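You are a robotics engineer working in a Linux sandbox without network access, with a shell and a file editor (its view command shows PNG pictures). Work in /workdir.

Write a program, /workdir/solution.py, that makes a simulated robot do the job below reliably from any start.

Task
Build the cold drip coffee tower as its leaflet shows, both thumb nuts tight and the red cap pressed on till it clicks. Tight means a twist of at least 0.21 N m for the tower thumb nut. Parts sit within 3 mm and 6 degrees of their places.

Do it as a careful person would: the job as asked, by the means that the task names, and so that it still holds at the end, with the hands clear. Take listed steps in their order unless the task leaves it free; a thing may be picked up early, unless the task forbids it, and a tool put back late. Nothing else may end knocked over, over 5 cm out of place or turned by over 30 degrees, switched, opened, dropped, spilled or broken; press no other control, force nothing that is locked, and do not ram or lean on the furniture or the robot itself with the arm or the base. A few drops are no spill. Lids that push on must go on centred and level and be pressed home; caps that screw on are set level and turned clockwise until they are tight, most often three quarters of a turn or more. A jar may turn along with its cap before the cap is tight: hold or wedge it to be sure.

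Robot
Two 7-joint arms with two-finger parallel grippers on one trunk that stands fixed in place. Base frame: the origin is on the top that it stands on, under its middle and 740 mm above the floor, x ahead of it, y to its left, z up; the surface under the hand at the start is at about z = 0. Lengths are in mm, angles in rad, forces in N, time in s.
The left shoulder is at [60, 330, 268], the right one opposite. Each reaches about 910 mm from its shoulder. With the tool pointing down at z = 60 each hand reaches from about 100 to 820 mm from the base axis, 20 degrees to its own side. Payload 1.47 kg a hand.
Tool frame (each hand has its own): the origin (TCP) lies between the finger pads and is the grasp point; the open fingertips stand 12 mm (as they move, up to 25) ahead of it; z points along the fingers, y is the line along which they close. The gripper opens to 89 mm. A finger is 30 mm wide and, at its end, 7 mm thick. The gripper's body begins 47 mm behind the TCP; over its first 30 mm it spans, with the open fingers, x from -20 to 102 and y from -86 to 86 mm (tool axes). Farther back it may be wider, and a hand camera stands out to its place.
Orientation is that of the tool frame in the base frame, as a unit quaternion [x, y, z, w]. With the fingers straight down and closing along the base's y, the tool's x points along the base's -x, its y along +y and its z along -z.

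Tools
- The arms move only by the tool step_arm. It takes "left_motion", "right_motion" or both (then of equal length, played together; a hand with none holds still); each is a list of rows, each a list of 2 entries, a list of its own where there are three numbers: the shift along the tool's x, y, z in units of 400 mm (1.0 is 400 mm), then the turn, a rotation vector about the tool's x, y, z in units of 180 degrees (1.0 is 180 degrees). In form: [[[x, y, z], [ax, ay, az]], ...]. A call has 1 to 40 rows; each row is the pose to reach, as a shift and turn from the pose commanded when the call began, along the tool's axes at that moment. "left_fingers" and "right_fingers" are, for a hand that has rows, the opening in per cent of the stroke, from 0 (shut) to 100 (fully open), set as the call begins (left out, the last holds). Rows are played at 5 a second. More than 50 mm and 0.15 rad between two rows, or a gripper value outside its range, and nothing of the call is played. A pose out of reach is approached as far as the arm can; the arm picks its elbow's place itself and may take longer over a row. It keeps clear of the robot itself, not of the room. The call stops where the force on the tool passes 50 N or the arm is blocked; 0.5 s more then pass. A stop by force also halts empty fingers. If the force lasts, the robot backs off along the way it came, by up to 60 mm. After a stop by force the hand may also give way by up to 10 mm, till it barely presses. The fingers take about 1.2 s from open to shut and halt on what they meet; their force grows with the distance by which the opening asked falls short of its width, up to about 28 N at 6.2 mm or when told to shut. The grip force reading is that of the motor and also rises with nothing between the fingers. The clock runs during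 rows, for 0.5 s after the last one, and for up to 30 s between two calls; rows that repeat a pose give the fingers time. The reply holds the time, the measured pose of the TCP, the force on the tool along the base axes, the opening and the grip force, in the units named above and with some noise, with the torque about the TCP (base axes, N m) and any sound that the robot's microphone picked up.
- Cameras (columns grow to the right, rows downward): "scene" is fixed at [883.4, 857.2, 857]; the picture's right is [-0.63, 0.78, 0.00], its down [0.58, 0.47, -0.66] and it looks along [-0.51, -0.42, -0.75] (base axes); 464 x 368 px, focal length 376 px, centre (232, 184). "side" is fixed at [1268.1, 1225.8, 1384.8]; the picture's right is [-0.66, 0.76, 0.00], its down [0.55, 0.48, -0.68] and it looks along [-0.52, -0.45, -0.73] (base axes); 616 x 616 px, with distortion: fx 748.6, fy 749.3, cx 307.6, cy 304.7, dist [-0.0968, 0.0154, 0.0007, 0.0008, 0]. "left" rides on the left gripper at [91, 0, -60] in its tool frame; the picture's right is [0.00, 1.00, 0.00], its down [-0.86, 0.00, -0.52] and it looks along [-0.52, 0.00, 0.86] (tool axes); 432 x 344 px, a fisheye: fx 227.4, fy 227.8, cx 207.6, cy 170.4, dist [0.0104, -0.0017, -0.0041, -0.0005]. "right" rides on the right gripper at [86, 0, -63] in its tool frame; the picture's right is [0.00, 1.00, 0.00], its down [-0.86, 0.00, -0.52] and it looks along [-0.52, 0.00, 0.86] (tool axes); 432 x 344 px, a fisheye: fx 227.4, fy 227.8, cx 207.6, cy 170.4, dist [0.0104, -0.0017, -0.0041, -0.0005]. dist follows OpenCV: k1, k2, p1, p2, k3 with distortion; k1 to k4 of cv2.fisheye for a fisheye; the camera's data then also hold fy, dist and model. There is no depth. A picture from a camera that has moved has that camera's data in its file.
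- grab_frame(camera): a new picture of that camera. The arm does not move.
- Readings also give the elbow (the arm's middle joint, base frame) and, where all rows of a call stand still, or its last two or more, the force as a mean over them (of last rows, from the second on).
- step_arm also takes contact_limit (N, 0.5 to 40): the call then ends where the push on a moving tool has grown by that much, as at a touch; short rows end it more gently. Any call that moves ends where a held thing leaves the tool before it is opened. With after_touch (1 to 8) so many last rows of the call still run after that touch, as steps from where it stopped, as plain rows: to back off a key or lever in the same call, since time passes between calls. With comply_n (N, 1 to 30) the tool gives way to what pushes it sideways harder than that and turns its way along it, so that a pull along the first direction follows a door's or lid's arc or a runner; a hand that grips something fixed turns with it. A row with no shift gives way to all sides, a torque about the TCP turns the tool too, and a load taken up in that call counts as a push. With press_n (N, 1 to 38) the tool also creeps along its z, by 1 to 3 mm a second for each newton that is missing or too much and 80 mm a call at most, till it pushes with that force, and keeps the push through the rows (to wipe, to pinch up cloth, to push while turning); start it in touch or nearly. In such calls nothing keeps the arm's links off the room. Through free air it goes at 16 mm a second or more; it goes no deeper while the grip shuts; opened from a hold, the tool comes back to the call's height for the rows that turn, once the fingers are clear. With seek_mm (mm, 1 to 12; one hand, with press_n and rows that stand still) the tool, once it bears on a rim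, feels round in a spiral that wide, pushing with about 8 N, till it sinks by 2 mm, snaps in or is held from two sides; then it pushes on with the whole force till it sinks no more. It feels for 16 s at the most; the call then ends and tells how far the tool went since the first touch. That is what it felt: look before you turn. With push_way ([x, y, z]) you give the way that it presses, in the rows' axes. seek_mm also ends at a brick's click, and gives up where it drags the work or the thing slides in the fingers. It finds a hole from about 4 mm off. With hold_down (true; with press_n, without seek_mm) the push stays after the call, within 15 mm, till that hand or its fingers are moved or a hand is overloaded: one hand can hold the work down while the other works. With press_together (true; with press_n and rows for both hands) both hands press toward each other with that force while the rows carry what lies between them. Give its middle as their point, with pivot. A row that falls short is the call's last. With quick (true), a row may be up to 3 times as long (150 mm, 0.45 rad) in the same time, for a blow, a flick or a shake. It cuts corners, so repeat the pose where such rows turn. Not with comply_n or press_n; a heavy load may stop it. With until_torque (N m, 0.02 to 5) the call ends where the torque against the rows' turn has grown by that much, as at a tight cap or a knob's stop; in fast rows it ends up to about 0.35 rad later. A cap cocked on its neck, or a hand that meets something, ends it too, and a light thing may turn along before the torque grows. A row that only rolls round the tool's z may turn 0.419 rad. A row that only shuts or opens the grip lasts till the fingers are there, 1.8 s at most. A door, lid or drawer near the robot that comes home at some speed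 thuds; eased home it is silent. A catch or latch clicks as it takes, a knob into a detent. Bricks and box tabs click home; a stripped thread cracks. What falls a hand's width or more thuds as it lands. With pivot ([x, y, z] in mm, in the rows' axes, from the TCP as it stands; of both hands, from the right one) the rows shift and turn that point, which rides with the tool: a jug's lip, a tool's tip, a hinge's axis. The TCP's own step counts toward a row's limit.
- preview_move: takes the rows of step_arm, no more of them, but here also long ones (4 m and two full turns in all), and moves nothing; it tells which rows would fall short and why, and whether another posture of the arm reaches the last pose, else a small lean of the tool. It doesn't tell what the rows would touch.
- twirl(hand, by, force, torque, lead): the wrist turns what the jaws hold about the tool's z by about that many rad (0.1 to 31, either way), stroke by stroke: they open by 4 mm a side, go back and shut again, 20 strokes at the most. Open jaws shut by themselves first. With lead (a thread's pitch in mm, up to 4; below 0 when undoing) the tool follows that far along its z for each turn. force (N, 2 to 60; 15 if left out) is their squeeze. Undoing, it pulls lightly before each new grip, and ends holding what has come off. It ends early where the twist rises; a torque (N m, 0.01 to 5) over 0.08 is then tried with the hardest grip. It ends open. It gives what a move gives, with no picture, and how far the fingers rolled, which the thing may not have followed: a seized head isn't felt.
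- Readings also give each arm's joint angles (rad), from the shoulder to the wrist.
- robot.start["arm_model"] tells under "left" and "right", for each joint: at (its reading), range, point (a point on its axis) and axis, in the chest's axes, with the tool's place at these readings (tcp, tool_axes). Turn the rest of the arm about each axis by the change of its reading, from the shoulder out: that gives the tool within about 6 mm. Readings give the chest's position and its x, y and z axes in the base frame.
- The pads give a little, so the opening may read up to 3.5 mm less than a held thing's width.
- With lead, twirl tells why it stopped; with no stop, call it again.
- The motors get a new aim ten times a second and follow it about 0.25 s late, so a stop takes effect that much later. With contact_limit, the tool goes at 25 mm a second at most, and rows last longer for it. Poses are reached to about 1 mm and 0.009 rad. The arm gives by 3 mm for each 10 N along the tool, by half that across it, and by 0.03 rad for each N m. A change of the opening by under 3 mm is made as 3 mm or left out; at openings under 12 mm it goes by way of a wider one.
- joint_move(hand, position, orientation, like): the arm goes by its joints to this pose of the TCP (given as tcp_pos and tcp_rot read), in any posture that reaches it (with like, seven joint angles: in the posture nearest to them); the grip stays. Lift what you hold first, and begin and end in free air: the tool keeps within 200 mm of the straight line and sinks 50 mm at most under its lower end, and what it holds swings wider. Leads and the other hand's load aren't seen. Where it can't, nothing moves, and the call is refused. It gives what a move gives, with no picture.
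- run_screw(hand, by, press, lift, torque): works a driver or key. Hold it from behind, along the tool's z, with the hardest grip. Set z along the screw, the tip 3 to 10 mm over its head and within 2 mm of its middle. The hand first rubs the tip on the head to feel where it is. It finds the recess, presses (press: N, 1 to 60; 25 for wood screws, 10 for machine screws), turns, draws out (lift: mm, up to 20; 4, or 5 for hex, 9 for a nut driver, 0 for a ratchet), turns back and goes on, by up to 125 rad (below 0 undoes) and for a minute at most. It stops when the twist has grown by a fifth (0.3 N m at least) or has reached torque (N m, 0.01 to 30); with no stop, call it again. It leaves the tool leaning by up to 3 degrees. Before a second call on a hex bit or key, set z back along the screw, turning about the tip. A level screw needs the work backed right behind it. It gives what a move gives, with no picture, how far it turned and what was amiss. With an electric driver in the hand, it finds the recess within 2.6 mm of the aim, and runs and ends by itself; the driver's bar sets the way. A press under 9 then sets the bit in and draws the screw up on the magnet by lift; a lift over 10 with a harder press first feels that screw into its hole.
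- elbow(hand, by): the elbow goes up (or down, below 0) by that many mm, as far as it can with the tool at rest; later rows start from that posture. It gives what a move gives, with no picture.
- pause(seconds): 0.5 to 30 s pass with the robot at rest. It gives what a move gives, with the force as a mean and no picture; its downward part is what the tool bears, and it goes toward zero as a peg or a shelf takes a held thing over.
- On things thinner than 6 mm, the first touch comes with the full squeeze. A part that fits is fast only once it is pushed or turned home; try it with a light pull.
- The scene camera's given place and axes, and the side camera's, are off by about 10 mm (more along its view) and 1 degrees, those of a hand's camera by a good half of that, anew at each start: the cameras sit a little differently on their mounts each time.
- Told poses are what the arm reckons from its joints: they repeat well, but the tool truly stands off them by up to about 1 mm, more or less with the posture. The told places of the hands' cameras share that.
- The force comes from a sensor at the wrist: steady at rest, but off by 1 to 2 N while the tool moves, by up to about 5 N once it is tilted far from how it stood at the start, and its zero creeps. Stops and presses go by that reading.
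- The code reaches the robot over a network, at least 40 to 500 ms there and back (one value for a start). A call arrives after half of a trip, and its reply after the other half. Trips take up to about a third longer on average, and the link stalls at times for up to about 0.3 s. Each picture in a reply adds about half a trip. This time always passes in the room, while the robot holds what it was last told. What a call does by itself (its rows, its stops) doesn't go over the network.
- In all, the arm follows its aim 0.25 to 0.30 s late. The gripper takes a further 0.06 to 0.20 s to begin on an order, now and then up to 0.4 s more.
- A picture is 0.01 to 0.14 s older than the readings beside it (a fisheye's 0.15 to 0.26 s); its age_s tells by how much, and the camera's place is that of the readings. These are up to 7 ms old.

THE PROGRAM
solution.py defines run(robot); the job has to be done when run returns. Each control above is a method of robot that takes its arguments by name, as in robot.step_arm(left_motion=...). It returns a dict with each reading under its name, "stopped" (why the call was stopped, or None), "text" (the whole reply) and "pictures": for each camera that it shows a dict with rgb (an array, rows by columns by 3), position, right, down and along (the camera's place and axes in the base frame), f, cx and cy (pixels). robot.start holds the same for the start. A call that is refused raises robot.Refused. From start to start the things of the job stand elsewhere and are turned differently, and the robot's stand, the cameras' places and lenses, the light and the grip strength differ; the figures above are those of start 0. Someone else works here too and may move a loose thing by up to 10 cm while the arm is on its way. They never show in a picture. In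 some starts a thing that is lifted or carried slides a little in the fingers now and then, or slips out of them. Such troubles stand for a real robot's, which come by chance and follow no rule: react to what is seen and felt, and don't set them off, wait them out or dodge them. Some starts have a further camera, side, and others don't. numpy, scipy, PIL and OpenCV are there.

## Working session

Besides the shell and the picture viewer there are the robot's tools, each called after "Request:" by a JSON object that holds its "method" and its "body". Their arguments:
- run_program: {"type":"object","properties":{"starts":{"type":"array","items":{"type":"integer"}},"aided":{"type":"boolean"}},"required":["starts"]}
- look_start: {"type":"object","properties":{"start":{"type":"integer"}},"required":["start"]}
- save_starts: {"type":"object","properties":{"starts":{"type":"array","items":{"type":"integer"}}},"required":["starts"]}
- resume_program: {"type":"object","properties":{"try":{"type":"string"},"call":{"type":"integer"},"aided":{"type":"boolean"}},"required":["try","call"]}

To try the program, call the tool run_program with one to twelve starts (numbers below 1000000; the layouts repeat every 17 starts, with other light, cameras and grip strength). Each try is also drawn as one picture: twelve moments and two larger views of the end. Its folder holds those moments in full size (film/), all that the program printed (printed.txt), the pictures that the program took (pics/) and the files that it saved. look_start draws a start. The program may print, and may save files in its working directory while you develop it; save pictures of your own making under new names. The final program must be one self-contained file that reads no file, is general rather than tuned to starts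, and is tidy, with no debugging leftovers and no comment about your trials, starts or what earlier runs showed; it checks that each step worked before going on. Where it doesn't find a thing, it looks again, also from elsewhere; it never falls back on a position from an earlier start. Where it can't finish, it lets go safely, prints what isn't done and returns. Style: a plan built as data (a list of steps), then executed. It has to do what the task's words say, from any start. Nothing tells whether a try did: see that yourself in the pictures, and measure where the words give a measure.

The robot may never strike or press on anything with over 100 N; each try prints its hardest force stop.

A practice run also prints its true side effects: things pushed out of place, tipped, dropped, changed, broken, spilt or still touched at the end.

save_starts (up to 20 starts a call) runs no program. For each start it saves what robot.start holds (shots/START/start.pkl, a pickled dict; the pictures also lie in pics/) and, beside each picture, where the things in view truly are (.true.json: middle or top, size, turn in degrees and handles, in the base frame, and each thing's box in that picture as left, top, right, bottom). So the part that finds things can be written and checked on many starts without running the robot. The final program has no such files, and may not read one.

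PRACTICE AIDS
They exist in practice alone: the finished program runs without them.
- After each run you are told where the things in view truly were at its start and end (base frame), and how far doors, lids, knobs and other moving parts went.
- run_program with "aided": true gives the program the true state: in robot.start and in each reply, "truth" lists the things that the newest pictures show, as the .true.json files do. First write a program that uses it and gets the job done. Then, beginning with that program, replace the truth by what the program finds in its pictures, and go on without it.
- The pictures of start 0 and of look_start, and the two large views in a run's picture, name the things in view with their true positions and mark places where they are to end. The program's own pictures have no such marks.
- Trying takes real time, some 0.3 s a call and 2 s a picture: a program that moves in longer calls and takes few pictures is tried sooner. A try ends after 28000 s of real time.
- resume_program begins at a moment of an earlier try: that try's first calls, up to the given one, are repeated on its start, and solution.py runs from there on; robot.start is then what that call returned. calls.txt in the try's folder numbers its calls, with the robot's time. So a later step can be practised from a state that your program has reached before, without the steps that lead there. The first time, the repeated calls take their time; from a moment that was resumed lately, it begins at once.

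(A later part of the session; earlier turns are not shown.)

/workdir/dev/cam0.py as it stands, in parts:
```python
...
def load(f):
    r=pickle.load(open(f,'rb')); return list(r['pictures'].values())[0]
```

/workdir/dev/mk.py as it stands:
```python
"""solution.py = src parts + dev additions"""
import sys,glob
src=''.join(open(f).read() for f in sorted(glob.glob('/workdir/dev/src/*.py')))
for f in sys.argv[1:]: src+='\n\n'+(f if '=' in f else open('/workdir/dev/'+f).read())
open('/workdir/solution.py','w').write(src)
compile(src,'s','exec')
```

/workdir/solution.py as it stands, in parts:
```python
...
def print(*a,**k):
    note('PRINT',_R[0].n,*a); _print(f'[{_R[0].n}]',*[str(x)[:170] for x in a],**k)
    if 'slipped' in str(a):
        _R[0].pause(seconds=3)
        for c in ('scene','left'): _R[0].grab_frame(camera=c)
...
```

```bash
cd /workdir && python dev/mk.py && md5sum solution.py dev/old/final_056.py && cat > dev/twist.py <<'E'
import pickle,sys,glob,numpy as np
for d in sorted(glob.glob(sys.argv[1])):
    log=[]
    with open(d+'/log.pkl','rb') as f:
        while True:
            try: n,k,r=pickle.load(f)
            except EOFError: break
            r={a:b for a,b in r.items() if a!='pictures'}; log.append((n,k,r))
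    print(d,len(log))
    # true nut / cap state
    last=None
    for i,(n,k,r) in enumerate(log):
        if r.get('truth'): last=(i,r['truth'])
    seen={}
    for i,(n,k,r) in enumerate(log):
        for t in r.get('truth',[]) or []:
            if 'nut' in t['name'] or 'cap' in t['name']: seen[(t['name'],round(t['centre'][0]/30),round(t['centre'][1]/30))]=(i,t)
    for k,(i,t) in seen.items():
        if t['centre'][2]>150: print('  ',i,{a:b for a,b in t.items() if a not in('box',)})
    # twist episodes
    idle=None;best=0;out=[]
    for i,(n,k,r) in enumerate(log):
        if n=='step_arm' and 'until_torque' in k:
            side='left' if 'left_motion' in k else 'right'
            idle=log[i-1][2][side+'_moment'][2]
            j=i;vals=[]
            while j<len(log) and log[j][0]=='step_arm' and (j==i or (side+'_motion' in log[j][1] and len(log[j][1][side+'_motion'])==1 and side+'_fingers' not in log[j][1])):
                vals.append(log[j][2][side+'_moment'][2]-idle); j+=1
            if max(vals)>0.1: out.append((i,np.round(vals,2).tolist()))
    for o in out: print('   twist',o)
    for i,(n,k,r) in enumerate(log):
        if 'click' in r.get('text','') or 'crack' in r.get('text',''): print('   sound',i,[l for l in r['text'].split('\n') if 'click' in l or 'crack' in l])
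E
python dev/twist.py 'runs/057_*'
```

```text
35150adbcfaec7471b8ad74a8a1a56c3  solution.py
35150adbcfaec7471b8ad74a8a1a56c3  dev/old/final_056.py
runs/057_start347 540
   276 {'name': 'tower thumb nut', 'centre': [504.0, 164.0, 227.0], 'size': [30.0, 30.0, 15.0], 'yaw': 66.0, 'tilt': 0, 'foot_top_z': [220.0, 235.0]}
   539 {'name': 'tower thumb nut', 'centre': [570.0, 169.0, 203.0], 'size': [30.0, 30.0, 15.0], 'yaw': 62.0, 'tilt': 0, 'foot_top_z': [196.0, 211.0]}
   539 {'name': 'tower thumb nut', 'centre': [493.0, 286.0, 203.0], 'size': [30.0, 30.0, 15.0], 'yaw': 34.0, 'tilt': 0, 'foot_top_z': [196.0, 211.0]}
   510 {'name': 'red valve cap', 'centre': [596.0, 276.0, 260.0], 'size': [22.0, 22.0, 16.0], 'yaw': -30.0, 'tilt': 0, 'foot_top_z': [252.0, 268.0]}
   539 {'name': 'red valve cap', 'centre': [532.0, 227.0, 270.0], 'size': [22.0, 22.0, 16.0], 'yaw': -37.0, 'tilt': 0, 'foot_top_z': [262.0, 278.0]}
   twist (334, [-0.15, 0.08, 0.21, 0.23, 0.28, 0.35])
   twist (414, [-0.13, 0.17, 0.2, 0.23, 0.28, 0.33])
runs/057_start348 644
   335 {'name': 'tower thumb nut', 'centre': [253.0, 299.0, 231.0], 'size': [30.0, 30.0, 15.0], 'yaw': -23.0, 'tilt': 0, 'foot_top_z': [224.0, 239.0]}
   643 {'name': 'tower thumb nut', 'centre': [234.0, 251.0, 203.0], 'size': [30.0, 30.0, 15.0], 'yaw': -33.0, 'tilt': 0, 'foot_top_z': [196.0, 211.0]}
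   451 {'name': 'tower thumb nut', 'centre': [351.0, 364.0, 245.0], 'size': [30.0, 30.0, 15.0], 'yaw': -153.0, 'tilt': 0, 'foot_top_z': [238.0, 253.0]}
   643 {'name': 'tower thumb nut', 'centre': [336.0, 347.0, 203.0], 'size': [30.0, 30.0, 15.0], 'yaw': -162.0, 'tilt': 0, 'foot_top_z': [196.0, 211.0]}
   607 {'name': 'red valve cap', 'centre': [343.0, 318.0, 285.0], 'size': [22.0, 22.0, 16.0], 'yaw': 76.0, 'tilt': 0, 'foot_top_z': [277.0, 293.0]}
   610 {'name': 'red valve cap', 'centre': [284.0, 299.0, 295.0], 'size': [22.0, 22.0, 16.0], 'yaw': 76.0, 'tilt': 0, 'foot_top_z': [287.0, 303.0]}
   643 {'name': 'red valve cap', 'centre': [287.0, 299.0, 270.0], 'size': [22.0, 22.0, 16.0], 'yaw': 76.0, 'tilt': 0, 'foot_top_z': [262.0, 278.0]}
   twist (393, [-0.08, 0.18, 0.18, 0.25, 0.27, 0.35])
   twist (509, [-0.09, 0.15, 0.2, 0.24, 0.25, 0.35])
runs/057_start349 603
   602 {'name': 'tower thumb nut', 'centre': [204.0, 391.0, 203.0], 'size': [30.0, 30.0, 15.0], 'yaw': 102.0, 'tilt': 0, 'foot_top_z': [196.0, 211.0]}
   408 {'name': 'tower thumb nut', 'centre': [369.0, 440.0, 245.0], 'size': [30.0, 30.0, 15.0], 'yaw': 134.0, 'tilt': 0, 'foot_top_z': [237.0, 252.0]}
   602 {'name': 'tower thumb nut', 'centre': [343.0, 412.0, 203.0], 'size': [30.0, 30.0, 15.0], 'yaw': 126.0, 'tilt': 0, 'foot_top_z': [196.0, 211.0]}
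   565 {'name': 'red valve cap', 'centre': [369.0, 483.0, 172.0], 'size': [22.0, 22.0, 16.0], 'yaw': -104.0, 'tilt': 0, 'foot_top_z': [164.0, 180.0]}
   569 {'name': 'red valve cap', 'centre': [302.0, 422.0, 301.0], 'size': [22.0, 22.0, 16.0], 'yaw': -106.0, 'tilt': 0, 'foot_top_z': [293.0, 309.0]}
   602 {'name': 'red valve cap', 'centre': [274.0, 403.0, 270.0], 'size': [22.0, 22.0, 16.0], 'yaw': -107.0, 'tilt': 0, 'foot_top_z': [262.0, 278.0]}
   twist (378, [-0.11, 0.14, 0.14, 0.21, 0.27, 0.32])
   twist (466, [-0.11, 0.17, 0.17, 0.13, 0.05, 0.21, 0.23, 0.29])
runs/057_start350 590
   272 {'name': 'tower thumb nut', 'centre': [269.0, -29.0, 246.0], 'size': [30.0, 30.0, 15.0], 'yaw': -147.0, 'tilt': 0, 'foot_top_z': [239.0, 254.0]}
   589 {'name': 'tower thumb nut', 'centre': [265.0, -5.0, 203.0], 'size': [30.0, 30.0, 15.0], 'yaw': -147.0, 'tilt': 0, 'foot_top_z': [196.0, 211.0]}
   355 {'name': 'tower thumb nut', 'centre': [194.0, 120.0, 165.0], 'size': [30.0, 30.0, 15.0], 'yaw': 130.0, 'tilt': 0, 'foot_top_z': [157.0, 172.0]}
   589 {'name': 'tower thumb nut', 'centre': [126.0, 10.0, 203.0], 'size': [30.0, 30.0, 15.0], 'yaw': 129.0, 'tilt': 0, 'foot_top_z': [196.0, 211.0]}
   589 {'name': 'red valve cap', 'centre': [196.0, 2.0, 270.0], 'size': [22.0, 22.0, 16.0], 'yaw': 90.0, 'tilt': 0, 'foot_top_z': [262.0, 278.0]}
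   twist (330, [-0.06, 0.15, 0.18, 0.24, 0.28, 0.29])
   twist (419, [-0.12, 0.17, 0.19, 0.25, 0.29])
```

```bash
cd /workdir && grep -n "heard\|clicked" dev/src/5*.py | head -20; cat > dev/twist2.py <<'E'
import pickle,sys,glob,numpy as np
for d in sorted(glob.glob(sys.argv[1])):
    log=[]
    with open(d+'/log.pkl','rb') as f:
        while True:
            try: n,k,r=pickle.load(f)
            except EOFError: break
            r={a:b for a,b in r.items() if a not in('pictures','truth')}; log.append((n,k,r))
    print(d)
    for i,(n,k,r) in enumerate(log):
        if n=='step_arm' and 'until_torque' in k:
            side='left' if 'left_motion' in k else 'right'
            j=i+1
            while j<len(log) and log[j][0]=='step_arm' and side+'_motion' in log[j][1] and len(log[j][1][side+'_motion'])==1 and side+'_fingers' not in log[j][1]: j+=1
            v=[log[m][2][side+'_moment'][2] for m in range(i-2,j+3) if side+'_moment' in log[m][2]]
            if max(v)-v[1]>0.2: print('  ',i,side,'open,shut:',v[:2],'turning:',v[2:j-i+2],'after:',v[j-i+2:], 'stop:',r['stopped'])
    for i,(n,k,r) in enumerate(log):
        for a,b in r.items():
            if ('sound' in a or 'heard' in a) and b: print('   sound',i,a,b)
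print(list(log[-30][2].keys()))
E
python dev/twist2.py 'runs/057_*'
```

```text
dev/src/50_arm.py:4:    """The robot's controls, its latest readings and what it has heard."""
dev/src/50_arm.py:7:        self.robot, self.reading, self.heard = robot, robot.start, ""
dev/src/50_arm.py:16:        self.heard += str(reply.get("heard", ""))
dev/src/50_arm.py:20:    def clicked(self):
dev/src/50_arm.py:21:        return "snap" in self.heard or "click" in self.heard
runs/057_start347
   334 left open,shut: [0.01, 0.02] turning: [-0.13, 0.1, 0.23, 0.25, 0.3, 0.37] after: [0.01, 0.0] stop: stopped in row 11 (left hand): the torque grew by the amount asked; the commanded pose is now the measured one
   414 left open,shut: [0.01, 0.01] turning: [-0.12, 0.18, 0.21, 0.24, 0.29, 0.34] after: [0.01, 0.0] stop: stopped in row 11 (left hand): the torque grew by the amount asked; the commanded pose is now the measured one
   sound 534 heard snap
runs/057_start348
   393 left open,shut: [0.03, 0.0] turning: [-0.08, 0.18, 0.18, 0.25, 0.27, 0.35] after: [0.03, 0.03] stop: stopped in row 9 (left hand): the torque grew by the amount asked; the commanded pose is now the measured one
   509 left open,shut: [0.02, 0.01] turning: [-0.08, 0.16, 0.21, 0.25, 0.26, 0.36] after: [0.03, 0.02] stop: stopped in row 10 (left hand): the torque grew by the amount asked; the commanded pose is now the measured one
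   sound 633 heard snap
runs/057_start349
   378 left open,shut: [0.0, 0.02] turning: [-0.09, 0.16, 0.16, 0.23, 0.29, 0.34] after: [0.0, 0.0] stop: stopped in row 11 (left hand): the torque grew by the amount asked; the commanded pose is now the measured one
   466 left open,shut: [0.01, 0.01] turning: [-0.1, 0.18, 0.18, 0.14, 0.06, 0.22, 0.24, 0.3] after: [0.01, 0.0] stop: stopped in row 10 (left hand): the torque grew by the amount asked; the commanded pose is now the measured one
   sound 598 heard snap
runs/057_start350
   330 left open,shut: [0.01, -0.01] turning: [-0.07, 0.14, 0.17, 0.23, 0.27, 0.28] after: [0.01, 0.01] stop: stopped in row 10 (left hand): the torque grew by the amount asked; the commanded pose is now the measured one
   419 right open,shut: [-0.01, 0.0] turning: [-0.12, 0.17, 0.19, 0.25, 0.29] after: [-0.01, -0.01] stop: stopped in row 11 (right hand): the torque grew by the amount asked; the commanded pose is now the measured one
   sound 584 heard snap
['stopped', 'text', 'time_s', 'left_tcp_pos', 'left_tcp_rot', 'left_contact_force', 'left_mean force', 'left_moment', 'left_opening', 'left_gripper_force', 'left_joint angles', 'left_elbow', 'right_tcp_pos', 'right_tcp_rot', 'right_contact_force', 'right_mean force', 'right_moment', 'right_opening', 'right_gripper_force', 'right_joint angles', 'right_elbow', 'chest position', 'chest axes']
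```

Request:
{"method": "run_program", "body": {"starts": [351,352,353,354,355,356,357,358,359,360,361,362]}}

```text
start 351: the program ran to its end; ended at 1262 s after 633 calls; force stops 0; side effects: none; picture: runs/058_start351/film.png
truly, at the start (base frame, mm): drip tower base middle [281.0, 324.0, 106.0], turned -133.0 degrees; amber carafe middle [388.0, 48.0, 33.0], turned 10.0 degrees; tower shelf middle [140.0, 140.0, 6.0], turned -121.0 degrees; white filter cup middle [234.0, 45.0, 27.0], turned -166.0 degrees; stemmed sieve middle [319.0, -58.0, 32.0], turned -29.0 degrees; black drip spreader middle [170.0, -127.0, 8.0], turned 60.0 degrees; brass post sleeve middle [418.0, 221.0, 33.0], turned 47.0 degrees; brass post sleeve middle [598.0, 167.0, 33.0], turned -44.0 degrees; tower shelf middle [556.0, 310.0, 6.0], turned -131.0 degrees; clear water jar middle [693.0, 409.0, 34.0], turned 86.0 degrees; drip valve middle [717.0, 327.0, 44.0], turned -105.0 degrees; wooden jar lid middle [579.0, 490.0, 8.0], turned 107.0 degrees; tower thumb nut middle [402.0, 275.0, 8.0], turned -114.0 degrees; tower thumb nut middle [517.0, 69.0, 8.0], turned 77.0 degrees; red valve cap middle [686.0, 279.0, 8.0], turned -99.0 degrees; cold drip tower leaflet middle [449.0, 656.0, 133.0], turned 42.0 degrees
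truly, at the end (base frame, mm): drip tower base middle [280.0, 324.0, 106.0], turned -133.0 degrees; amber carafe middle [281.0, 323.0, 53.0], turned 72.0 degrees; tower shelf middle [281.0, 324.0, 112.0], turned -133.0 degrees; white filter cup middle [281.0, 324.0, 119.0], turned -89.0 degrees; stemmed sieve middle [281.0, 324.0, 128.0], turned 63.0 degrees; black drip spreader middle [281.0, 324.0, 147.0], turned 152.0 degrees; brass post sleeve middle [233.0, 273.0, 151.0], turned 78.0 degrees; brass post sleeve middle [328.0, 375.0, 151.0], turned -22.0 degrees; tower shelf middle [280.0, 324.0, 190.0], turned -134.0 degrees; clear water jar middle [280.0, 324.0, 212.0], turned 106.0 degrees; drip valve middle [281.0, 324.0, 226.0], turned -88.0 degrees; wooden jar lid middle [280.0, 323.0, 248.0], turned 137.0 degrees; tower thumb nut middle [232.0, 273.0, 203.0], turned -90.0 degrees; tower thumb nut middle [328.0, 375.0, 203.0], turned 117.0 degrees; red valve cap middle [281.0, 324.0, 270.0], turned -81.0 degrees; cold drip tower leaflet middle [449.0, 656.0, 133.0], turned 42.0 degrees
set the sleeve on the other post: the sleeve slipped out of the fingers
set the lid: the lid slipped out of the fingers
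The tower is built.

start 352: the program ran to its end; ended at 1285 s after 612 calls; force stops 0; side effects: none; picture: runs/058_start352/film.png
truly, at the start (base frame, mm): drip tower base middle [240.0, 285.0, 106.0], turned 84.0 degrees; amber carafe middle [230.0, -101.0, 33.0], turned 85.0 degrees; tower shelf middle [68.0, 153.0, 6.0], turned 88.0 degrees; white filter cup middle [172.0, -8.0, 27.0], turned -19.0 degrees; stemmed sieve middle [398.0, 4.0, 32.0], turned 164.0 degrees; black drip spreader middle [271.0, -187.0, 8.0], turned 96.0 degrees; brass post sleeve middle [214.0, 58.0, 33.0], turned 67.0 degrees; brass post sleeve middle [90.0, 462.0, 33.0], turned -138.0 degrees; tower shelf middle [181.0, 625.0, 6.0], turned -110.0 degrees; clear water jar middle [363.0, 282.0, 34.0], turned -82.0 degrees; drip valve middle [440.0, 389.0, 44.0], turned 152.0 degrees; wooden jar lid middle [215.0, 460.0, 8.0], turned -94.0 degrees; tower thumb nut middle [210.0, 118.0, 8.0], turned 165.0 degrees; tower thumb nut middle [397.0, 596.0, 8.0], turned 118.0 degrees; red valve cap middle [391.0, 454.0, 8.0], turned -97.0 degrees; cold drip tower leaflet middle [-146.0, 489.0, 133.0], turned 79.0 degrees
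truly, at the end (base frame, mm): drip tower base middle [239.0, 285.0, 106.0], turned 84.0 degrees; amber carafe middle [240.0, 285.0, 53.0], turned 171.0 degrees; tower shelf middle [239.0, 285.0, 112.0], turned -96.0 degrees; white filter cup middle [240.0, 284.0, 119.0], turned -9.0 degrees; stemmed sieve middle [240.0, 283.0, 128.0], turned -142.0 degrees; black drip spreader middle [240.0, 285.0, 147.0], turned 150.0 degrees; brass post sleeve middle [233.0, 215.0, 151.0], turned 76.0 degrees; brass post sleeve middle [246.0, 355.0, 151.0], turned 156.0 degrees; tower shelf middle [239.0, 285.0, 190.0], turned -96.0 degrees; clear water jar middle [240.0, 285.0, 212.0], turned -87.0 degrees; drip valve middle [240.0, 284.0, 226.0], turned 132.0 degrees; wooden jar lid middle [240.0, 285.0, 248.0], turned -130.0 degrees; tower thumb nut middle [232.0, 215.0, 203.0], turned 138.0 degrees; tower thumb nut middle [246.0, 355.0, 203.0], turned 49.0 degrees; red valve cap middle [240.0, 284.0, 270.0], turned -132.0 degrees
set the shelf: the shelf is not where it was
The tower is built.

start 353: the program ran to its end; ended at 973 s after 512 calls; force stops 0; side effects: none; picture: runs/058_start353/film.png
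truly, at the start (base frame, mm): drip tower base middle [406.0, 297.0, 106.0], turned -90.0 degrees; amber carafe middle [394.0, -118.0, 33.0], turned 157.0 degrees; tower shelf middle [195.0, 49.0, 6.0], turned -116.0 degrees; white filter cup middle [476.0, 131.0, 27.0], turned 8.0 degrees; stemmed sieve middle [340.0, -36.0, 32.0], turned 46.0 degrees; black drip spreader middle [466.0, -5.0, 8.0], turned -61.0 degrees; brass post sleeve middle [288.0, 254.0, 33.0], turned 56.0 degrees; brass post sleeve middle [404.0, 558.0, 33.0], turned 24.0 degrees; tower shelf middle [285.0, 672.0, 6.0], turned -112.0 degrees; clear water jar middle [222.0, 339.0, 34.0], turned -114.0 degrees; drip valve middle [506.0, 464.0, 44.0], turned -89.0 degrees; wooden jar lid middle [289.0, 496.0, 8.0], turned -56.0 degrees; tower thumb nut middle [506.0, 283.0, 8.0], turned -123.0 degrees; tower thumb nut middle [466.0, 613.0, 8.0], turned 132.0 degrees; red valve cap middle [441.0, 691.0, 8.0], turned -74.0 degrees; cold drip tower leaflet middle [43.0, 659.0, 133.0], turned 91.0 degrees
truly, at the end (base frame, mm): drip tower base middle [406.0, 297.0, 106.0], turned -90.0 degrees; amber carafe middle [407.0, 297.0, 53.0], turned -158.0 degrees; tower shelf middle [407.0, 297.0, 112.0], turned -91.0 degrees; white filter cup middle [407.0, 297.0, 119.0], turned 68.0 degrees; stemmed sieve middle [407.0, 297.0, 128.0], turned 121.0 degrees; black drip spreader middle [406.0, 297.0, 147.0], turned -31.0 degrees; brass post sleeve middle [406.0, 227.0, 151.0], turned 71.0 degrees; brass post sleeve middle [406.0, 367.0, 151.0], turned -7.0 degrees; tower shelf middle [406.0, 297.0, 190.0], turned -91.0 degrees; clear water jar middle [407.0, 297.0, 212.0], turned -114.0 degrees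; drip valve middle [407.0, 297.0, 226.0], turned -150.0 degrees; wooden jar lid middle [406.0, 297.0, 248.0], turned -106.0 degrees; tower thumb nut middle [406.0, 227.0, 203.0], turned -68.0 degrees; tower thumb nut middle [406.0, 367.0, 203.0], turned 98.0 degrees; red valve cap middle [407.0, 297.0, 270.0], turned -119.0 degrees; cold drip tower leaflet middle [43.0, 659.0, 133.0], turned 91.0 degrees
The tower is built.

start 354: the program ran to its end; ended at 1237 s after 580 calls; force stops 0; side effects: none; picture: runs/058_start354/film.png
truly, at the start (base frame, mm): drip tower base middle [286.0, 296.0, 106.0], turned 17.0 degrees; amber carafe middle [479.0, 339.0, 33.0], turned -106.0 degrees; tower shelf middle [257.0, 147.0, 6.0], turned -7.0 degrees; white filter cup middle [410.0, 98.0, 27.0], turned 175.0 degrees; stemmed sieve middle [321.0, -18.0, 32.0], turned -93.0 degrees; black drip spreader middle [350.0, -139.0, 8.0], turned 124.0 degrees; brass post sleeve middle [472.0, 595.0, 33.0], turned 78.0 degrees; brass post sleeve middle [358.0, 711.0, 33.0], turned -62.0 degrees; tower shelf middle [211.0, 601.0, 6.0], turned 88.0 degrees; clear water jar middle [514.0, 213.0, 34.0], turned -66.0 degrees; drip valve middle [281.0, 464.0, 44.0], turned 55.0 degrees; wooden jar lid middle [393.0, 631.0, 8.0], turned 138.0 degrees; tower thumb nut middle [205.0, 9.0, 8.0], turned 17.0 degrees; tower thumb nut middle [521.0, 518.0, 8.0], turned -125.0 degrees; red valve cap middle [440.0, 442.0, 8.0], turned -27.0 degrees; cold drip tower leaflet middle [32.0, 684.0, 133.0], turned 89.0 degrees
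truly, at the end (base frame, mm): drip tower base middle [286.0, 296.0, 106.0], turned 17.0 degrees; amber carafe middle [287.0, 295.0, 53.0], turned -105.0 degrees; tower shelf middle [287.0, 296.0, 112.0], turned 16.0 degrees; white filter cup middle [286.0, 296.0, 119.0], turned 177.0 degrees; stemmed sieve middle [286.0, 295.0, 128.0], turned -76.0 degrees; black drip spreader middle [287.0, 296.0, 147.0], turned 156.0 degrees; brass post sleeve middle [219.0, 275.0, 151.0], turned 139.0 degrees; brass post sleeve middle [354.0, 316.0, 151.0], turned -124.0 degrees; tower shelf middle [287.0, 296.0, 190.0], turned 17.0 degrees; clear water jar middle [287.0, 296.0, 212.0], turned -109.0 degrees; drip valve middle [287.0, 295.0, 226.0], turned -3.0 degrees; wooden jar lid middle [286.0, 295.0, 248.0], turned 31.0 degrees; tower thumb nut middle [219.0, 275.0, 203.0], turned 72.0 degrees; tower thumb nut middle [353.0, 316.0, 203.0], turned -166.0 degrees; red valve cap middle [287.0, 295.0, 270.0], turned -70.0 degrees; cold drip tower leaflet middle [32.0, 684.0, 133.0], turned 89.0 degrees
set the nut on the other post: the nut is not where it was
The tower is built.

start 355: the program ran to its end; ended at 1060 s after 617 calls; force stops 0; side effects: none; picture: runs/058_start355/film.png
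truly, at the start (base frame, mm): drip tower base middle [291.0, 283.0, 106.0], turned -12.0 degrees; amber carafe middle [539.0, 377.0, 33.0], turned 75.0 degrees; tower shelf middle [147.0, 19.0, 6.0], turned 96.0 degrees; white filter cup middle [493.0, 6.0, 27.0], turned 150.0 degrees; stemmed sieve middle [466.0, 292.0, 32.0], turned 15.0 degrees; black drip spreader middle [371.0, 147.0, 8.0], turned -18.0 degrees; brass post sleeve middle [366.0, 498.0, 33.0], turned -133.0 degrees; brass post sleeve middle [481.0, 456.0, 33.0], turned 109.0 degrees; tower shelf middle [227.0, 493.0, 6.0], turned -100.0 degrees; clear water jar middle [464.0, 522.0, 34.0], turned 172.0 degrees; drip valve middle [400.0, 708.0, 44.0], turned 127.0 degrees; wooden jar lid middle [493.0, 648.0, 8.0], turned 44.0 degrees; tower thumb nut middle [330.0, 53.0, 8.0], turned 23.0 degrees; tower thumb nut middle [334.0, 589.0, 8.0], turned 139.0 degrees; red valve cap middle [317.0, 393.0, 8.0], turned 115.0 degrees
truly, at the end (base frame, mm): drip tower base middle [291.0, 283.0, 106.0], turned -12.0 degrees; amber carafe middle [291.0, 284.0, 53.0], turned 17.0 degrees; tower shelf middle [291.0, 284.0, 190.0], turned 167.0 degrees; white filter cup middle [291.0, 284.0, 119.0], turned 153.0 degrees; stemmed sieve middle [291.0, 284.0, 128.0], turned -13.0 degrees; black drip spreader middle [292.0, 284.0, 147.0], turned -15.0 degrees; brass post sleeve middle [360.0, 269.0, 151.0], turned -179.0 degrees; brass post sleeve middle [223.0, 298.0, 151.0], turned -141.0 degrees; tower shelf middle [291.0, 283.0, 112.0], turned 167.0 degrees; clear water jar middle [291.0, 283.0, 212.0], turned 85.0 degrees; drip valve middle [292.0, 283.0, 226.0], turned 39.0 degrees; wooden jar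 lid middle [292.0, 284.0, 248.0], turned -29.0 degrees; tower thumb nut middle [359.0, 268.0, 203.0], turned 51.0 degrees; tower thumb nut middle [223.0, 299.0, 203.0], turned 29.0 degrees; red valve cap middle [292.0, 283.0, 270.0], turned 72.0 degrees
set the shelf: the shelf slipped out of the fingers
The tower is built.

start 356: the program ran to its end; ended at 1159 s after 606 calls; force stops 0; side effects: none; picture: runs/058_start356/film.png
truly, at the start (base frame, mm): drip tower base middle [244.0, 301.0, 106.0], turned -80.0 degrees; amber carafe middle [494.0, 345.0, 33.0], turned -90.0 degrees; tower shelf middle [218.0, 19.0, 6.0], turned -110.0 degrees; white filter cup middle [425.0, 207.0, 27.0], turned 38.0 degrees; stemmed sieve middle [455.0, 100.0, 32.0], turned -122.0 degrees; black drip spreader middle [346.0, 99.0, 8.0], turned 26.0 degrees; brass post sleeve middle [540.0, 68.0, 33.0], turned 136.0 degrees; brass post sleeve middle [505.0, 545.0, 33.0], turned 56.0 degrees; tower shelf middle [346.0, 713.0, 6.0], turned 130.0 degrees; clear water jar middle [413.0, 545.0, 34.0], turned 94.0 degrees; drip valve middle [322.0, 515.0, 44.0], turned 117.0 degrees; wooden jar lid middle [415.0, 309.0, 8.0], turned -168.0 degrees; tower thumb nut middle [513.0, 265.0, 8.0], turned 77.0 degrees; tower thumb nut middle [387.0, 427.0, 8.0], turned -83.0 degrees; red valve cap middle [522.0, 433.0, 8.0], turned 19.0 degrees; cold drip tower leaflet middle [27.0, 636.0, 133.0], turned 88.0 degrees
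truly, at the end (base frame, mm): drip tower base middle [245.0, 302.0, 106.0], turned -80.0 degrees; amber carafe middle [246.0, 302.0, 53.0], turned -50.0 degrees; tower shelf middle [245.0, 302.0, 112.0], turned -80.0 degrees; white filter cup middle [244.0, 301.0, 119.0], turned -2.0 degrees; stemmed sieve middle [242.0, 300.0, 128.0], turned -101.0 degrees; black drip spreader middle [240.0, 299.0, 152.0], turned 34.0 degrees; brass post sleeve middle [232.0, 371.0, 151.0], turned 167.0 degrees; brass post sleeve middle [256.0, 233.0, 151.0], turned -171.0 degrees; tower shelf middle [245.0, 302.0, 190.0], turned 99.0 degrees; clear water jar middle [245.0, 301.0, 212.0], turned 44.0 degrees; drip valve middle [245.0, 301.0, 226.0], turned 81.0 degrees; wooden jar lid middle [245.0, 302.0, 248.0], turned -67.0 degrees; tower thumb nut middle [233.0, 371.0, 203.0], turned 93.0 degrees; tower thumb nut middle [257.0, 233.0, 203.0], turned -110.0 degrees; red valve cap middle [245.0, 301.0, 270.0], turned 104.0 degrees; cold drip tower leaflet middle [27.0, 636.0, 133.0], turned 88.0 degrees
The tower is built.

start 357: the program ran to its end; ended at 511 s after 290 calls; force stops 0; side effects: none; picture: runs/058_start357/film.png
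truly, at the start (base frame, mm): drip tower base middle [332.0, 394.0, 106.0], turned 113.0 degrees; amber carafe middle [526.0, 121.0, 33.0], turned -77.0 degrees; tower shelf middle [122.0, 128.0, 6.0], turned -68.0 degrees; white filter cup middle [356.0, 179.0, 27.0], turned -52.0 degrees; stemmed sieve middle [410.0, 70.0, 32.0], turned 134.0 degrees; black drip spreader middle [474.0, -14.0, 8.0], turned 166.0 degrees; brass post sleeve middle [485.0, 339.0, 33.0], turned -158.0 degrees; brass post sleeve middle [469.0, 421.0, 33.0], turned 81.0 degrees; tower shelf middle [307.0, 728.0, 6.0], turned -123.0 degrees; clear water jar middle [475.0, 244.0, 34.0], turned 179.0 degrees; drip valve middle [487.0, 467.0, 44.0], turned 81.0 degrees; wooden jar lid middle [425.0, 577.0, 8.0], turned -65.0 degrees; tower thumb nut middle [207.0, 318.0, 8.0], turned 106.0 degrees; tower thumb nut middle [554.0, 407.0, 8.0], turned 29.0 degrees; red valve cap middle [453.0, 715.0, 8.0], turned 127.0 degrees
truly, at the end (base frame, mm): 
set the nut on one post: the nut slipped out of the fingers
set the nut on one post: there is no free path for the left arm
set the nut on one post: there is no free path for the left arm
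set the nut on one post: there is no free path for the left arm
set the nut on one post: there is no free path for the left arm
set the nut on one post: there is no free path for the left arm
set the nut on one post: there is no free path for the left arm
set the nut on one post: there is no free path for the left arm
set the nut on one post: there is no free path for the left arm
set the nut on one post: there is no free path for the left arm
Stopped: gave up after 10 tries.
Not done: set the nut on one post; tighten the nut on one post; set the nut on the other post; tighten the nut on the other post; set the jar; set the valve; set the lid; set the cap; press the cap

start 358: the program ran to its end; ended at 1161 s after 688 calls; force stops 0; side effects: none; picture: runs/058_start358/film.png
truly, at the start (base frame, mm): drip tower base middle [350.0, 310.0, 106.0], turned -87.0 degrees; amber carafe middle [235.0, 379.0, 33.0], turned 177.0 degrees; tower shelf middle [289.0, 96.0, 6.0], turned 78.0 degrees; white filter cup middle [464.0, -2.0, 27.0], turned -77.0 degrees; stemmed sieve middle [375.0, -57.0, 32.0], turned 177.0 degrees; black drip spreader middle [505.0, 241.0, 8.0], turned -123.0 degrees; brass post sleeve middle [492.0, 568.0, 33.0], turned 162.0 degrees; brass post sleeve middle [385.0, 84.0, 33.0], turned 103.0 degrees; tower shelf middle [240.0, 563.0, 6.0], turned -75.0 degrees; clear water jar middle [427.0, 491.0, 34.0], turned -112.0 degrees; drip valve middle [463.0, 405.0, 44.0], turned -148.0 degrees; wooden jar lid middle [425.0, 724.0, 8.0], turned -95.0 degrees; tower thumb nut middle [162.0, 276.0, 8.0], turned -110.0 degrees; tower thumb nut middle [529.0, 425.0, 8.0], turned -178.0 degrees; red valve cap middle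 [395.0, 624.0, 8.0], turned 122.0 degrees
truly, at the end (base frame, mm): drip tower base middle [347.0, 313.0, 106.0], turned -90.0 degrees; amber carafe middle [347.0, 313.0, 53.0], turned 117.0 degrees; tower shelf middle [348.0, 313.0, 112.0], turned -90.0 degrees; white filter cup middle [349.0, 312.0, 119.0], turned -45.0 degrees; stemmed sieve middle [349.0, 313.0, 128.0], turned -139.0 degrees; black drip spreader middle [349.0, 313.0, 147.0], turned -125.0 degrees; brass post sleeve middle [347.0, 383.0, 151.0], turned 146.0 degrees; brass post sleeve middle [347.0, 243.0, 151.0], turned 114.0 degrees; tower shelf middle [347.0, 314.0, 190.0], turned -90.0 degrees; clear water jar middle [347.0, 313.0, 212.0], turned -142.0 degrees; drip valve middle [348.0, 313.0, 226.0], turned -164.0 degrees; wooden jar lid middle [348.0, 313.0, 248.0], turned -141.0 degrees; tower thumb nut middle [347.0, 243.0, 203.0], turned -101.0 degrees; tower thumb nut middle [347.0, 383.0, 203.0], turned 103.0 degrees; red valve cap middle [348.0, 313.0, 270.0], turned 47.0 degrees
set the carafe: the carafe is not where it was
set the spreader: the spreader slipped out of the fingers
The tower is built.

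start 359: the program ran to its end; ended at 1016 s after 598 calls; force stops 0; side effects: none; picture: runs/058_start359/film.png
truly, at the start (base frame, mm): drip tower base middle [303.0, 314.0, 106.0], turned 91.0 degrees; amber carafe middle [469.0, 355.0, 33.0], turned 87.0 degrees; tower shelf middle [509.0, 41.0, 6.0], turned 87.0 degrees; white filter cup middle [471.0, 232.0, 27.0], turned -121.0 degrees; stemmed sieve middle [169.0, 302.0, 32.0], turned 168.0 degrees; black drip spreader middle [386.0, -53.0, 8.0], turned -170.0 degrees; brass post sleeve middle [202.0, 219.0, 33.0], turned 166.0 degrees; brass post sleeve middle [206.0, 405.0, 33.0], turned -25.0 degrees; tower shelf middle [285.0, 566.0, 6.0], turned 175.0 degrees; clear water jar middle [435.0, 517.0, 34.0], turned 140.0 degrees; drip valve middle [537.0, 316.0, 44.0], turned 130.0 degrees; wooden jar lid middle [504.0, 778.0, 8.0], turned -63.0 degrees; tower thumb nut middle [413.0, 64.0, 8.0], turned -153.0 degrees; tower thumb nut middle [297.0, 706.0, 8.0], turned -56.0 degrees; red valve cap middle [373.0, 704.0, 8.0], turned -156.0 degrees; cold drip tower leaflet middle [36.0, 652.0, 133.0], turned 100.0 degrees
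truly, at the end (base frame, mm): drip tower base middle [302.0, 314.0, 106.0], turned 90.0 degrees; amber carafe middle [303.0, 314.0, 53.0], turned 103.0 degrees; tower shelf middle [302.0, 314.0, 190.0], turned 90.0 degrees; white filter cup middle [302.0, 314.0, 119.0], turned -135.0 degrees; stemmed sieve middle [303.0, 315.0, 128.0], turned -162.0 degrees; black drip spreader middle [303.0, 314.0, 147.0], turned -139.0 degrees; brass post sleeve middle [302.0, 384.0, 151.0], turned -142.0 degrees; brass post sleeve middle [303.0, 244.0, 151.0], turned -54.0 degrees; tower shelf middle [302.0, 314.0, 112.0], turned 90.0 degrees; clear water jar middle [302.0, 314.0, 212.0], turned 96.0 degrees; drip valve middle [302.0, 314.0, 226.0], turned -170.0 degrees; wooden jar lid middle [303.0, 314.0, 248.0], turned -82.0 degrees; tower thumb nut middle [303.0, 244.0, 203.0], turned -114.0 degrees; tower thumb nut middle [302.0, 384.0, 203.0], turned -136.0 degrees; red valve cap middle [302.0, 314.0, 270.0], turned -171.0 degrees; cold drip tower leaflet middle [36.0, 652.0, 133.0], turned 100.0 degrees
The tower is built.

start 360: the program ran to its end; ended at 1308 s after 656 calls; force stops 0; side effects: none; picture: runs/058_start360/film.png
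truly, at the start (base frame, mm): drip tower base middle [273.0, 327.0, 106.0], turned -75.0 degrees; amber carafe middle [255.0, 32.0, 33.0], turned -116.0 degrees; tower shelf middle [128.0, 131.0, 6.0], turned -178.0 degrees; white filter cup middle [101.0, -48.0, 27.0], turned -142.0 degrees; stemmed sieve middle [190.0, -66.0, 32.0], turned -8.0 degrees; black drip spreader middle [407.0, -37.0, 8.0], turned 167.0 degrees; brass post sleeve middle [338.0, -109.0, 33.0], turned 160.0 degrees; brass post sleeve middle [403.0, 138.0, 33.0], turned 127.0 degrees; tower shelf middle [512.0, 213.0, 6.0], turned 60.0 degrees; clear water jar middle [705.0, 365.0, 34.0], turned -87.0 degrees; drip valve middle [771.0, 407.0, 44.0], turned 118.0 degrees; wooden jar lid middle [669.0, 574.0, 8.0], turned -128.0 degrees; tower thumb nut middle [432.0, 50.0, 8.0], turned -110.0 degrees; tower thumb nut middle [472.0, 424.0, 8.0], turned 31.0 degrees; red valve cap middle [583.0, 137.0, 8.0], turned -73.0 degrees; cold drip tower leaflet middle [421.0, 658.0, 133.0], turned 44.0 degrees
truly, at the end (base frame, mm): drip tower base middle [273.0, 327.0, 106.0], turned -75.0 degrees; amber carafe middle [273.0, 327.0, 53.0], turned -72.0 degrees; tower shelf middle [273.0, 327.0, 112.0], turned -75.0 degrees; white filter cup middle [274.0, 327.0, 119.0], turned -37.0 degrees; stemmed sieve middle [273.0, 327.0, 128.0], turned 82.0 degrees; black drip spreader middle [274.0, 327.0, 147.0], turned -132.0 degrees; brass post sleeve middle [255.0, 395.0, 151.0], turned -111.0 degrees; brass post sleeve middle [291.0, 259.0, 151.0], turned 172.0 degrees; tower shelf middle [273.0, 327.0, 190.0], turned 104.0 degrees; clear water jar middle [273.0, 327.0, 212.0], turned -72.0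 degrees; drip valve middle [274.0, 327.0, 226.0], turned -106.0 degrees; wooden jar lid middle [274.0, 326.0, 248.0], turned -128.0 degrees; tower thumb nut middle [255.0, 394.0, 203.0], turned -25.0 degrees; tower thumb nut middle [291.0, 259.0, 203.0], turned -4.0 degrees; red valve cap middle [274.0, 327.0, 270.0], turned -28.0 degrees; cold drip tower leaflet middle [421.0, 658.0, 133.0], turned 44.0 degrees
set the carafe: the carafe is not where it was
The tower is built.

start 361: the program ran to its end; ended at 1154 s after 597 calls; force stops 0; side effects: none; picture: runs/058_start361/film.png
truly, at the start (base frame, mm): drip tower base middle [263.0, 292.0, 106.0], turned -156.0 degrees; amber carafe middle [213.0, 444.0, 33.0], turned -164.0 degrees; tower shelf middle [123.0, 122.0, 6.0], turned -173.0 degrees; white filter cup middle [284.0, 37.0, 27.0], turned -81.0 degrees; stemmed sieve middle [450.0, 364.0, 32.0], turned -34.0 degrees; black drip spreader middle [411.0, 60.0, 8.0], turned -88.0 degrees; brass post sleeve middle [494.0, 526.0, 33.0], turned 75.0 degrees; brass post sleeve middle [481.0, 634.0, 33.0], turned -55.0 degrees; tower shelf middle [328.0, 595.0, 6.0], turned -5.0 degrees; clear water jar middle [486.0, 211.0, 34.0], turned -164.0 degrees; drip valve middle [261.0, 714.0, 44.0], turned 40.0 degrees; wooden jar lid middle [521.0, 753.0, 8.0], turned -156.0 degrees; tower thumb nut middle [332.0, 152.0, 8.0], turned 179.0 degrees; tower thumb nut middle [517.0, 466.0, 8.0], turned 147.0 degrees; red valve cap middle [265.0, 520.0, 8.0], turned 141.0 degrees; cold drip tower leaflet middle [58.0, 730.0, 133.0], turned 95.0 degrees
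truly, at the end (base frame, mm): drip tower base middle [263.0, 292.0, 106.0], turned -156.0 degrees; amber carafe middle [263.0, 292.0, 53.0], turned 175.0 degrees; tower shelf middle [263.0, 292.0, 112.0], turned -156.0 degrees; white filter cup middle [263.0, 293.0, 119.0], turned -71.0 degrees; stemmed sieve middle [262.0, 293.0, 128.0], turned -85.0 degrees; black drip spreader middle [263.0, 292.0, 147.0], turned -64.0 degrees; brass post sleeve middle [199.0, 263.0, 151.0], turned 2.0 degrees; brass post sleeve middle [327.0, 321.0, 151.0], turned -91.0 degrees; tower shelf middle [263.0, 293.0, 190.0], turned -156.0 degrees; clear water jar middle [263.0, 292.0, 212.0], turned -170.0 degrees; drip valve middle [263.0, 292.0, 226.0], turned -42.0 degrees; wooden jar lid middle [263.0, 293.0, 248.0], turned 123.0 degrees; tower thumb nut middle [199.0, 263.0, 203.0], turned -179.0 degrees; tower thumb nut middle [327.0, 321.0, 203.0], turned 118.0 degrees; red valve cap middle [263.0, 292.0, 270.0], turned 61.0 degrees; cold drip tower leaflet middle [58.0, 730.0, 133.0], turned 95.0 degrees
The tower is built.

start 362: the program ran to its end; ended at 1348 s after 645 calls; force stops 0; side effects: none; picture: runs/058_start362/film.png
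truly, at the start (base frame, mm): drip tower base middle [313.0, 115.0, 106.0], turned -175.0 degrees; amber carafe middle [364.0, 0.0, 33.0], turned 177.0 degrees; tower shelf middle [217.0, -191.0, 6.0], turned -93.0 degrees; white filter cup middle [138.0, -46.0, 27.0], turned 96.0 degrees; stemmed sieve middle [330.0, -94.0, 32.0], turned 165.0 degrees; black drip spreader middle [333.0, -226.0, 8.0], turned 170.0 degrees; brass post sleeve middle [303.0, 316.0, 33.0], turned 77.0 degrees; brass post sleeve middle [304.0, -9.0, 33.0], turned 171.0 degrees; tower shelf middle [245.0, 461.0, 6.0], turned -103.0 degrees; clear water jar middle [147.0, 48.0, 34.0], turned 56.0 degrees; drip valve middle [190.0, 588.0, 44.0], turned -4.0 degrees; wooden jar lid middle [150.0, 234.0, 8.0], turned -110.0 degrees; tower thumb nut middle [312.0, -294.0, 8.0], turned -1.0 degrees; tower thumb nut middle [54.0, 181.0, 8.0], turned 123.0 degrees; red valve cap middle [375.0, 438.0, 8.0], turned 144.0 degrees
truly, at the end (base frame, mm): drip tower base middle [313.0, 116.0, 106.0], turned -175.0 degrees; amber carafe middle [313.0, 115.0, 53.0], turned 137.0 degrees; tower shelf middle [312.0, 115.0, 190.0], turned 5.0 degrees; white filter cup middle [312.0, 116.0, 119.0], turned 134.0 degrees; stemmed sieve middle [312.0, 116.0, 128.0], turned -175.0 degrees; black drip spreader middle [312.0, 116.0, 147.0], turned -141.0 degrees; brass post sleeve middle [382.0, 121.0, 151.0], turned 50.0 degrees; brass post sleeve middle [243.0, 109.0, 151.0], turned -169.0 degrees; tower shelf middle [313.0, 116.0, 112.0], turned -175.0 degrees; clear water jar middle [312.0, 115.0, 212.0], turned 92.0 degrees; drip valve middle [313.0, 115.0, 226.0], turned -102.0 degrees; wooden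 jar lid middle [312.0, 116.0, 248.0], turned 14.0 degrees; tower thumb nut middle [382.0, 121.0, 203.0], turned 27.0 degrees; tower thumb nut middle [243.0, 110.0, 203.0], turned 168.0 degrees; red valve cap middle [313.0, 115.0, 270.0], turned 88.0 degrees
set the shelf: the shelf is not where it was
set the cup: the cup slipped out of the fingers
The tower is built.
```

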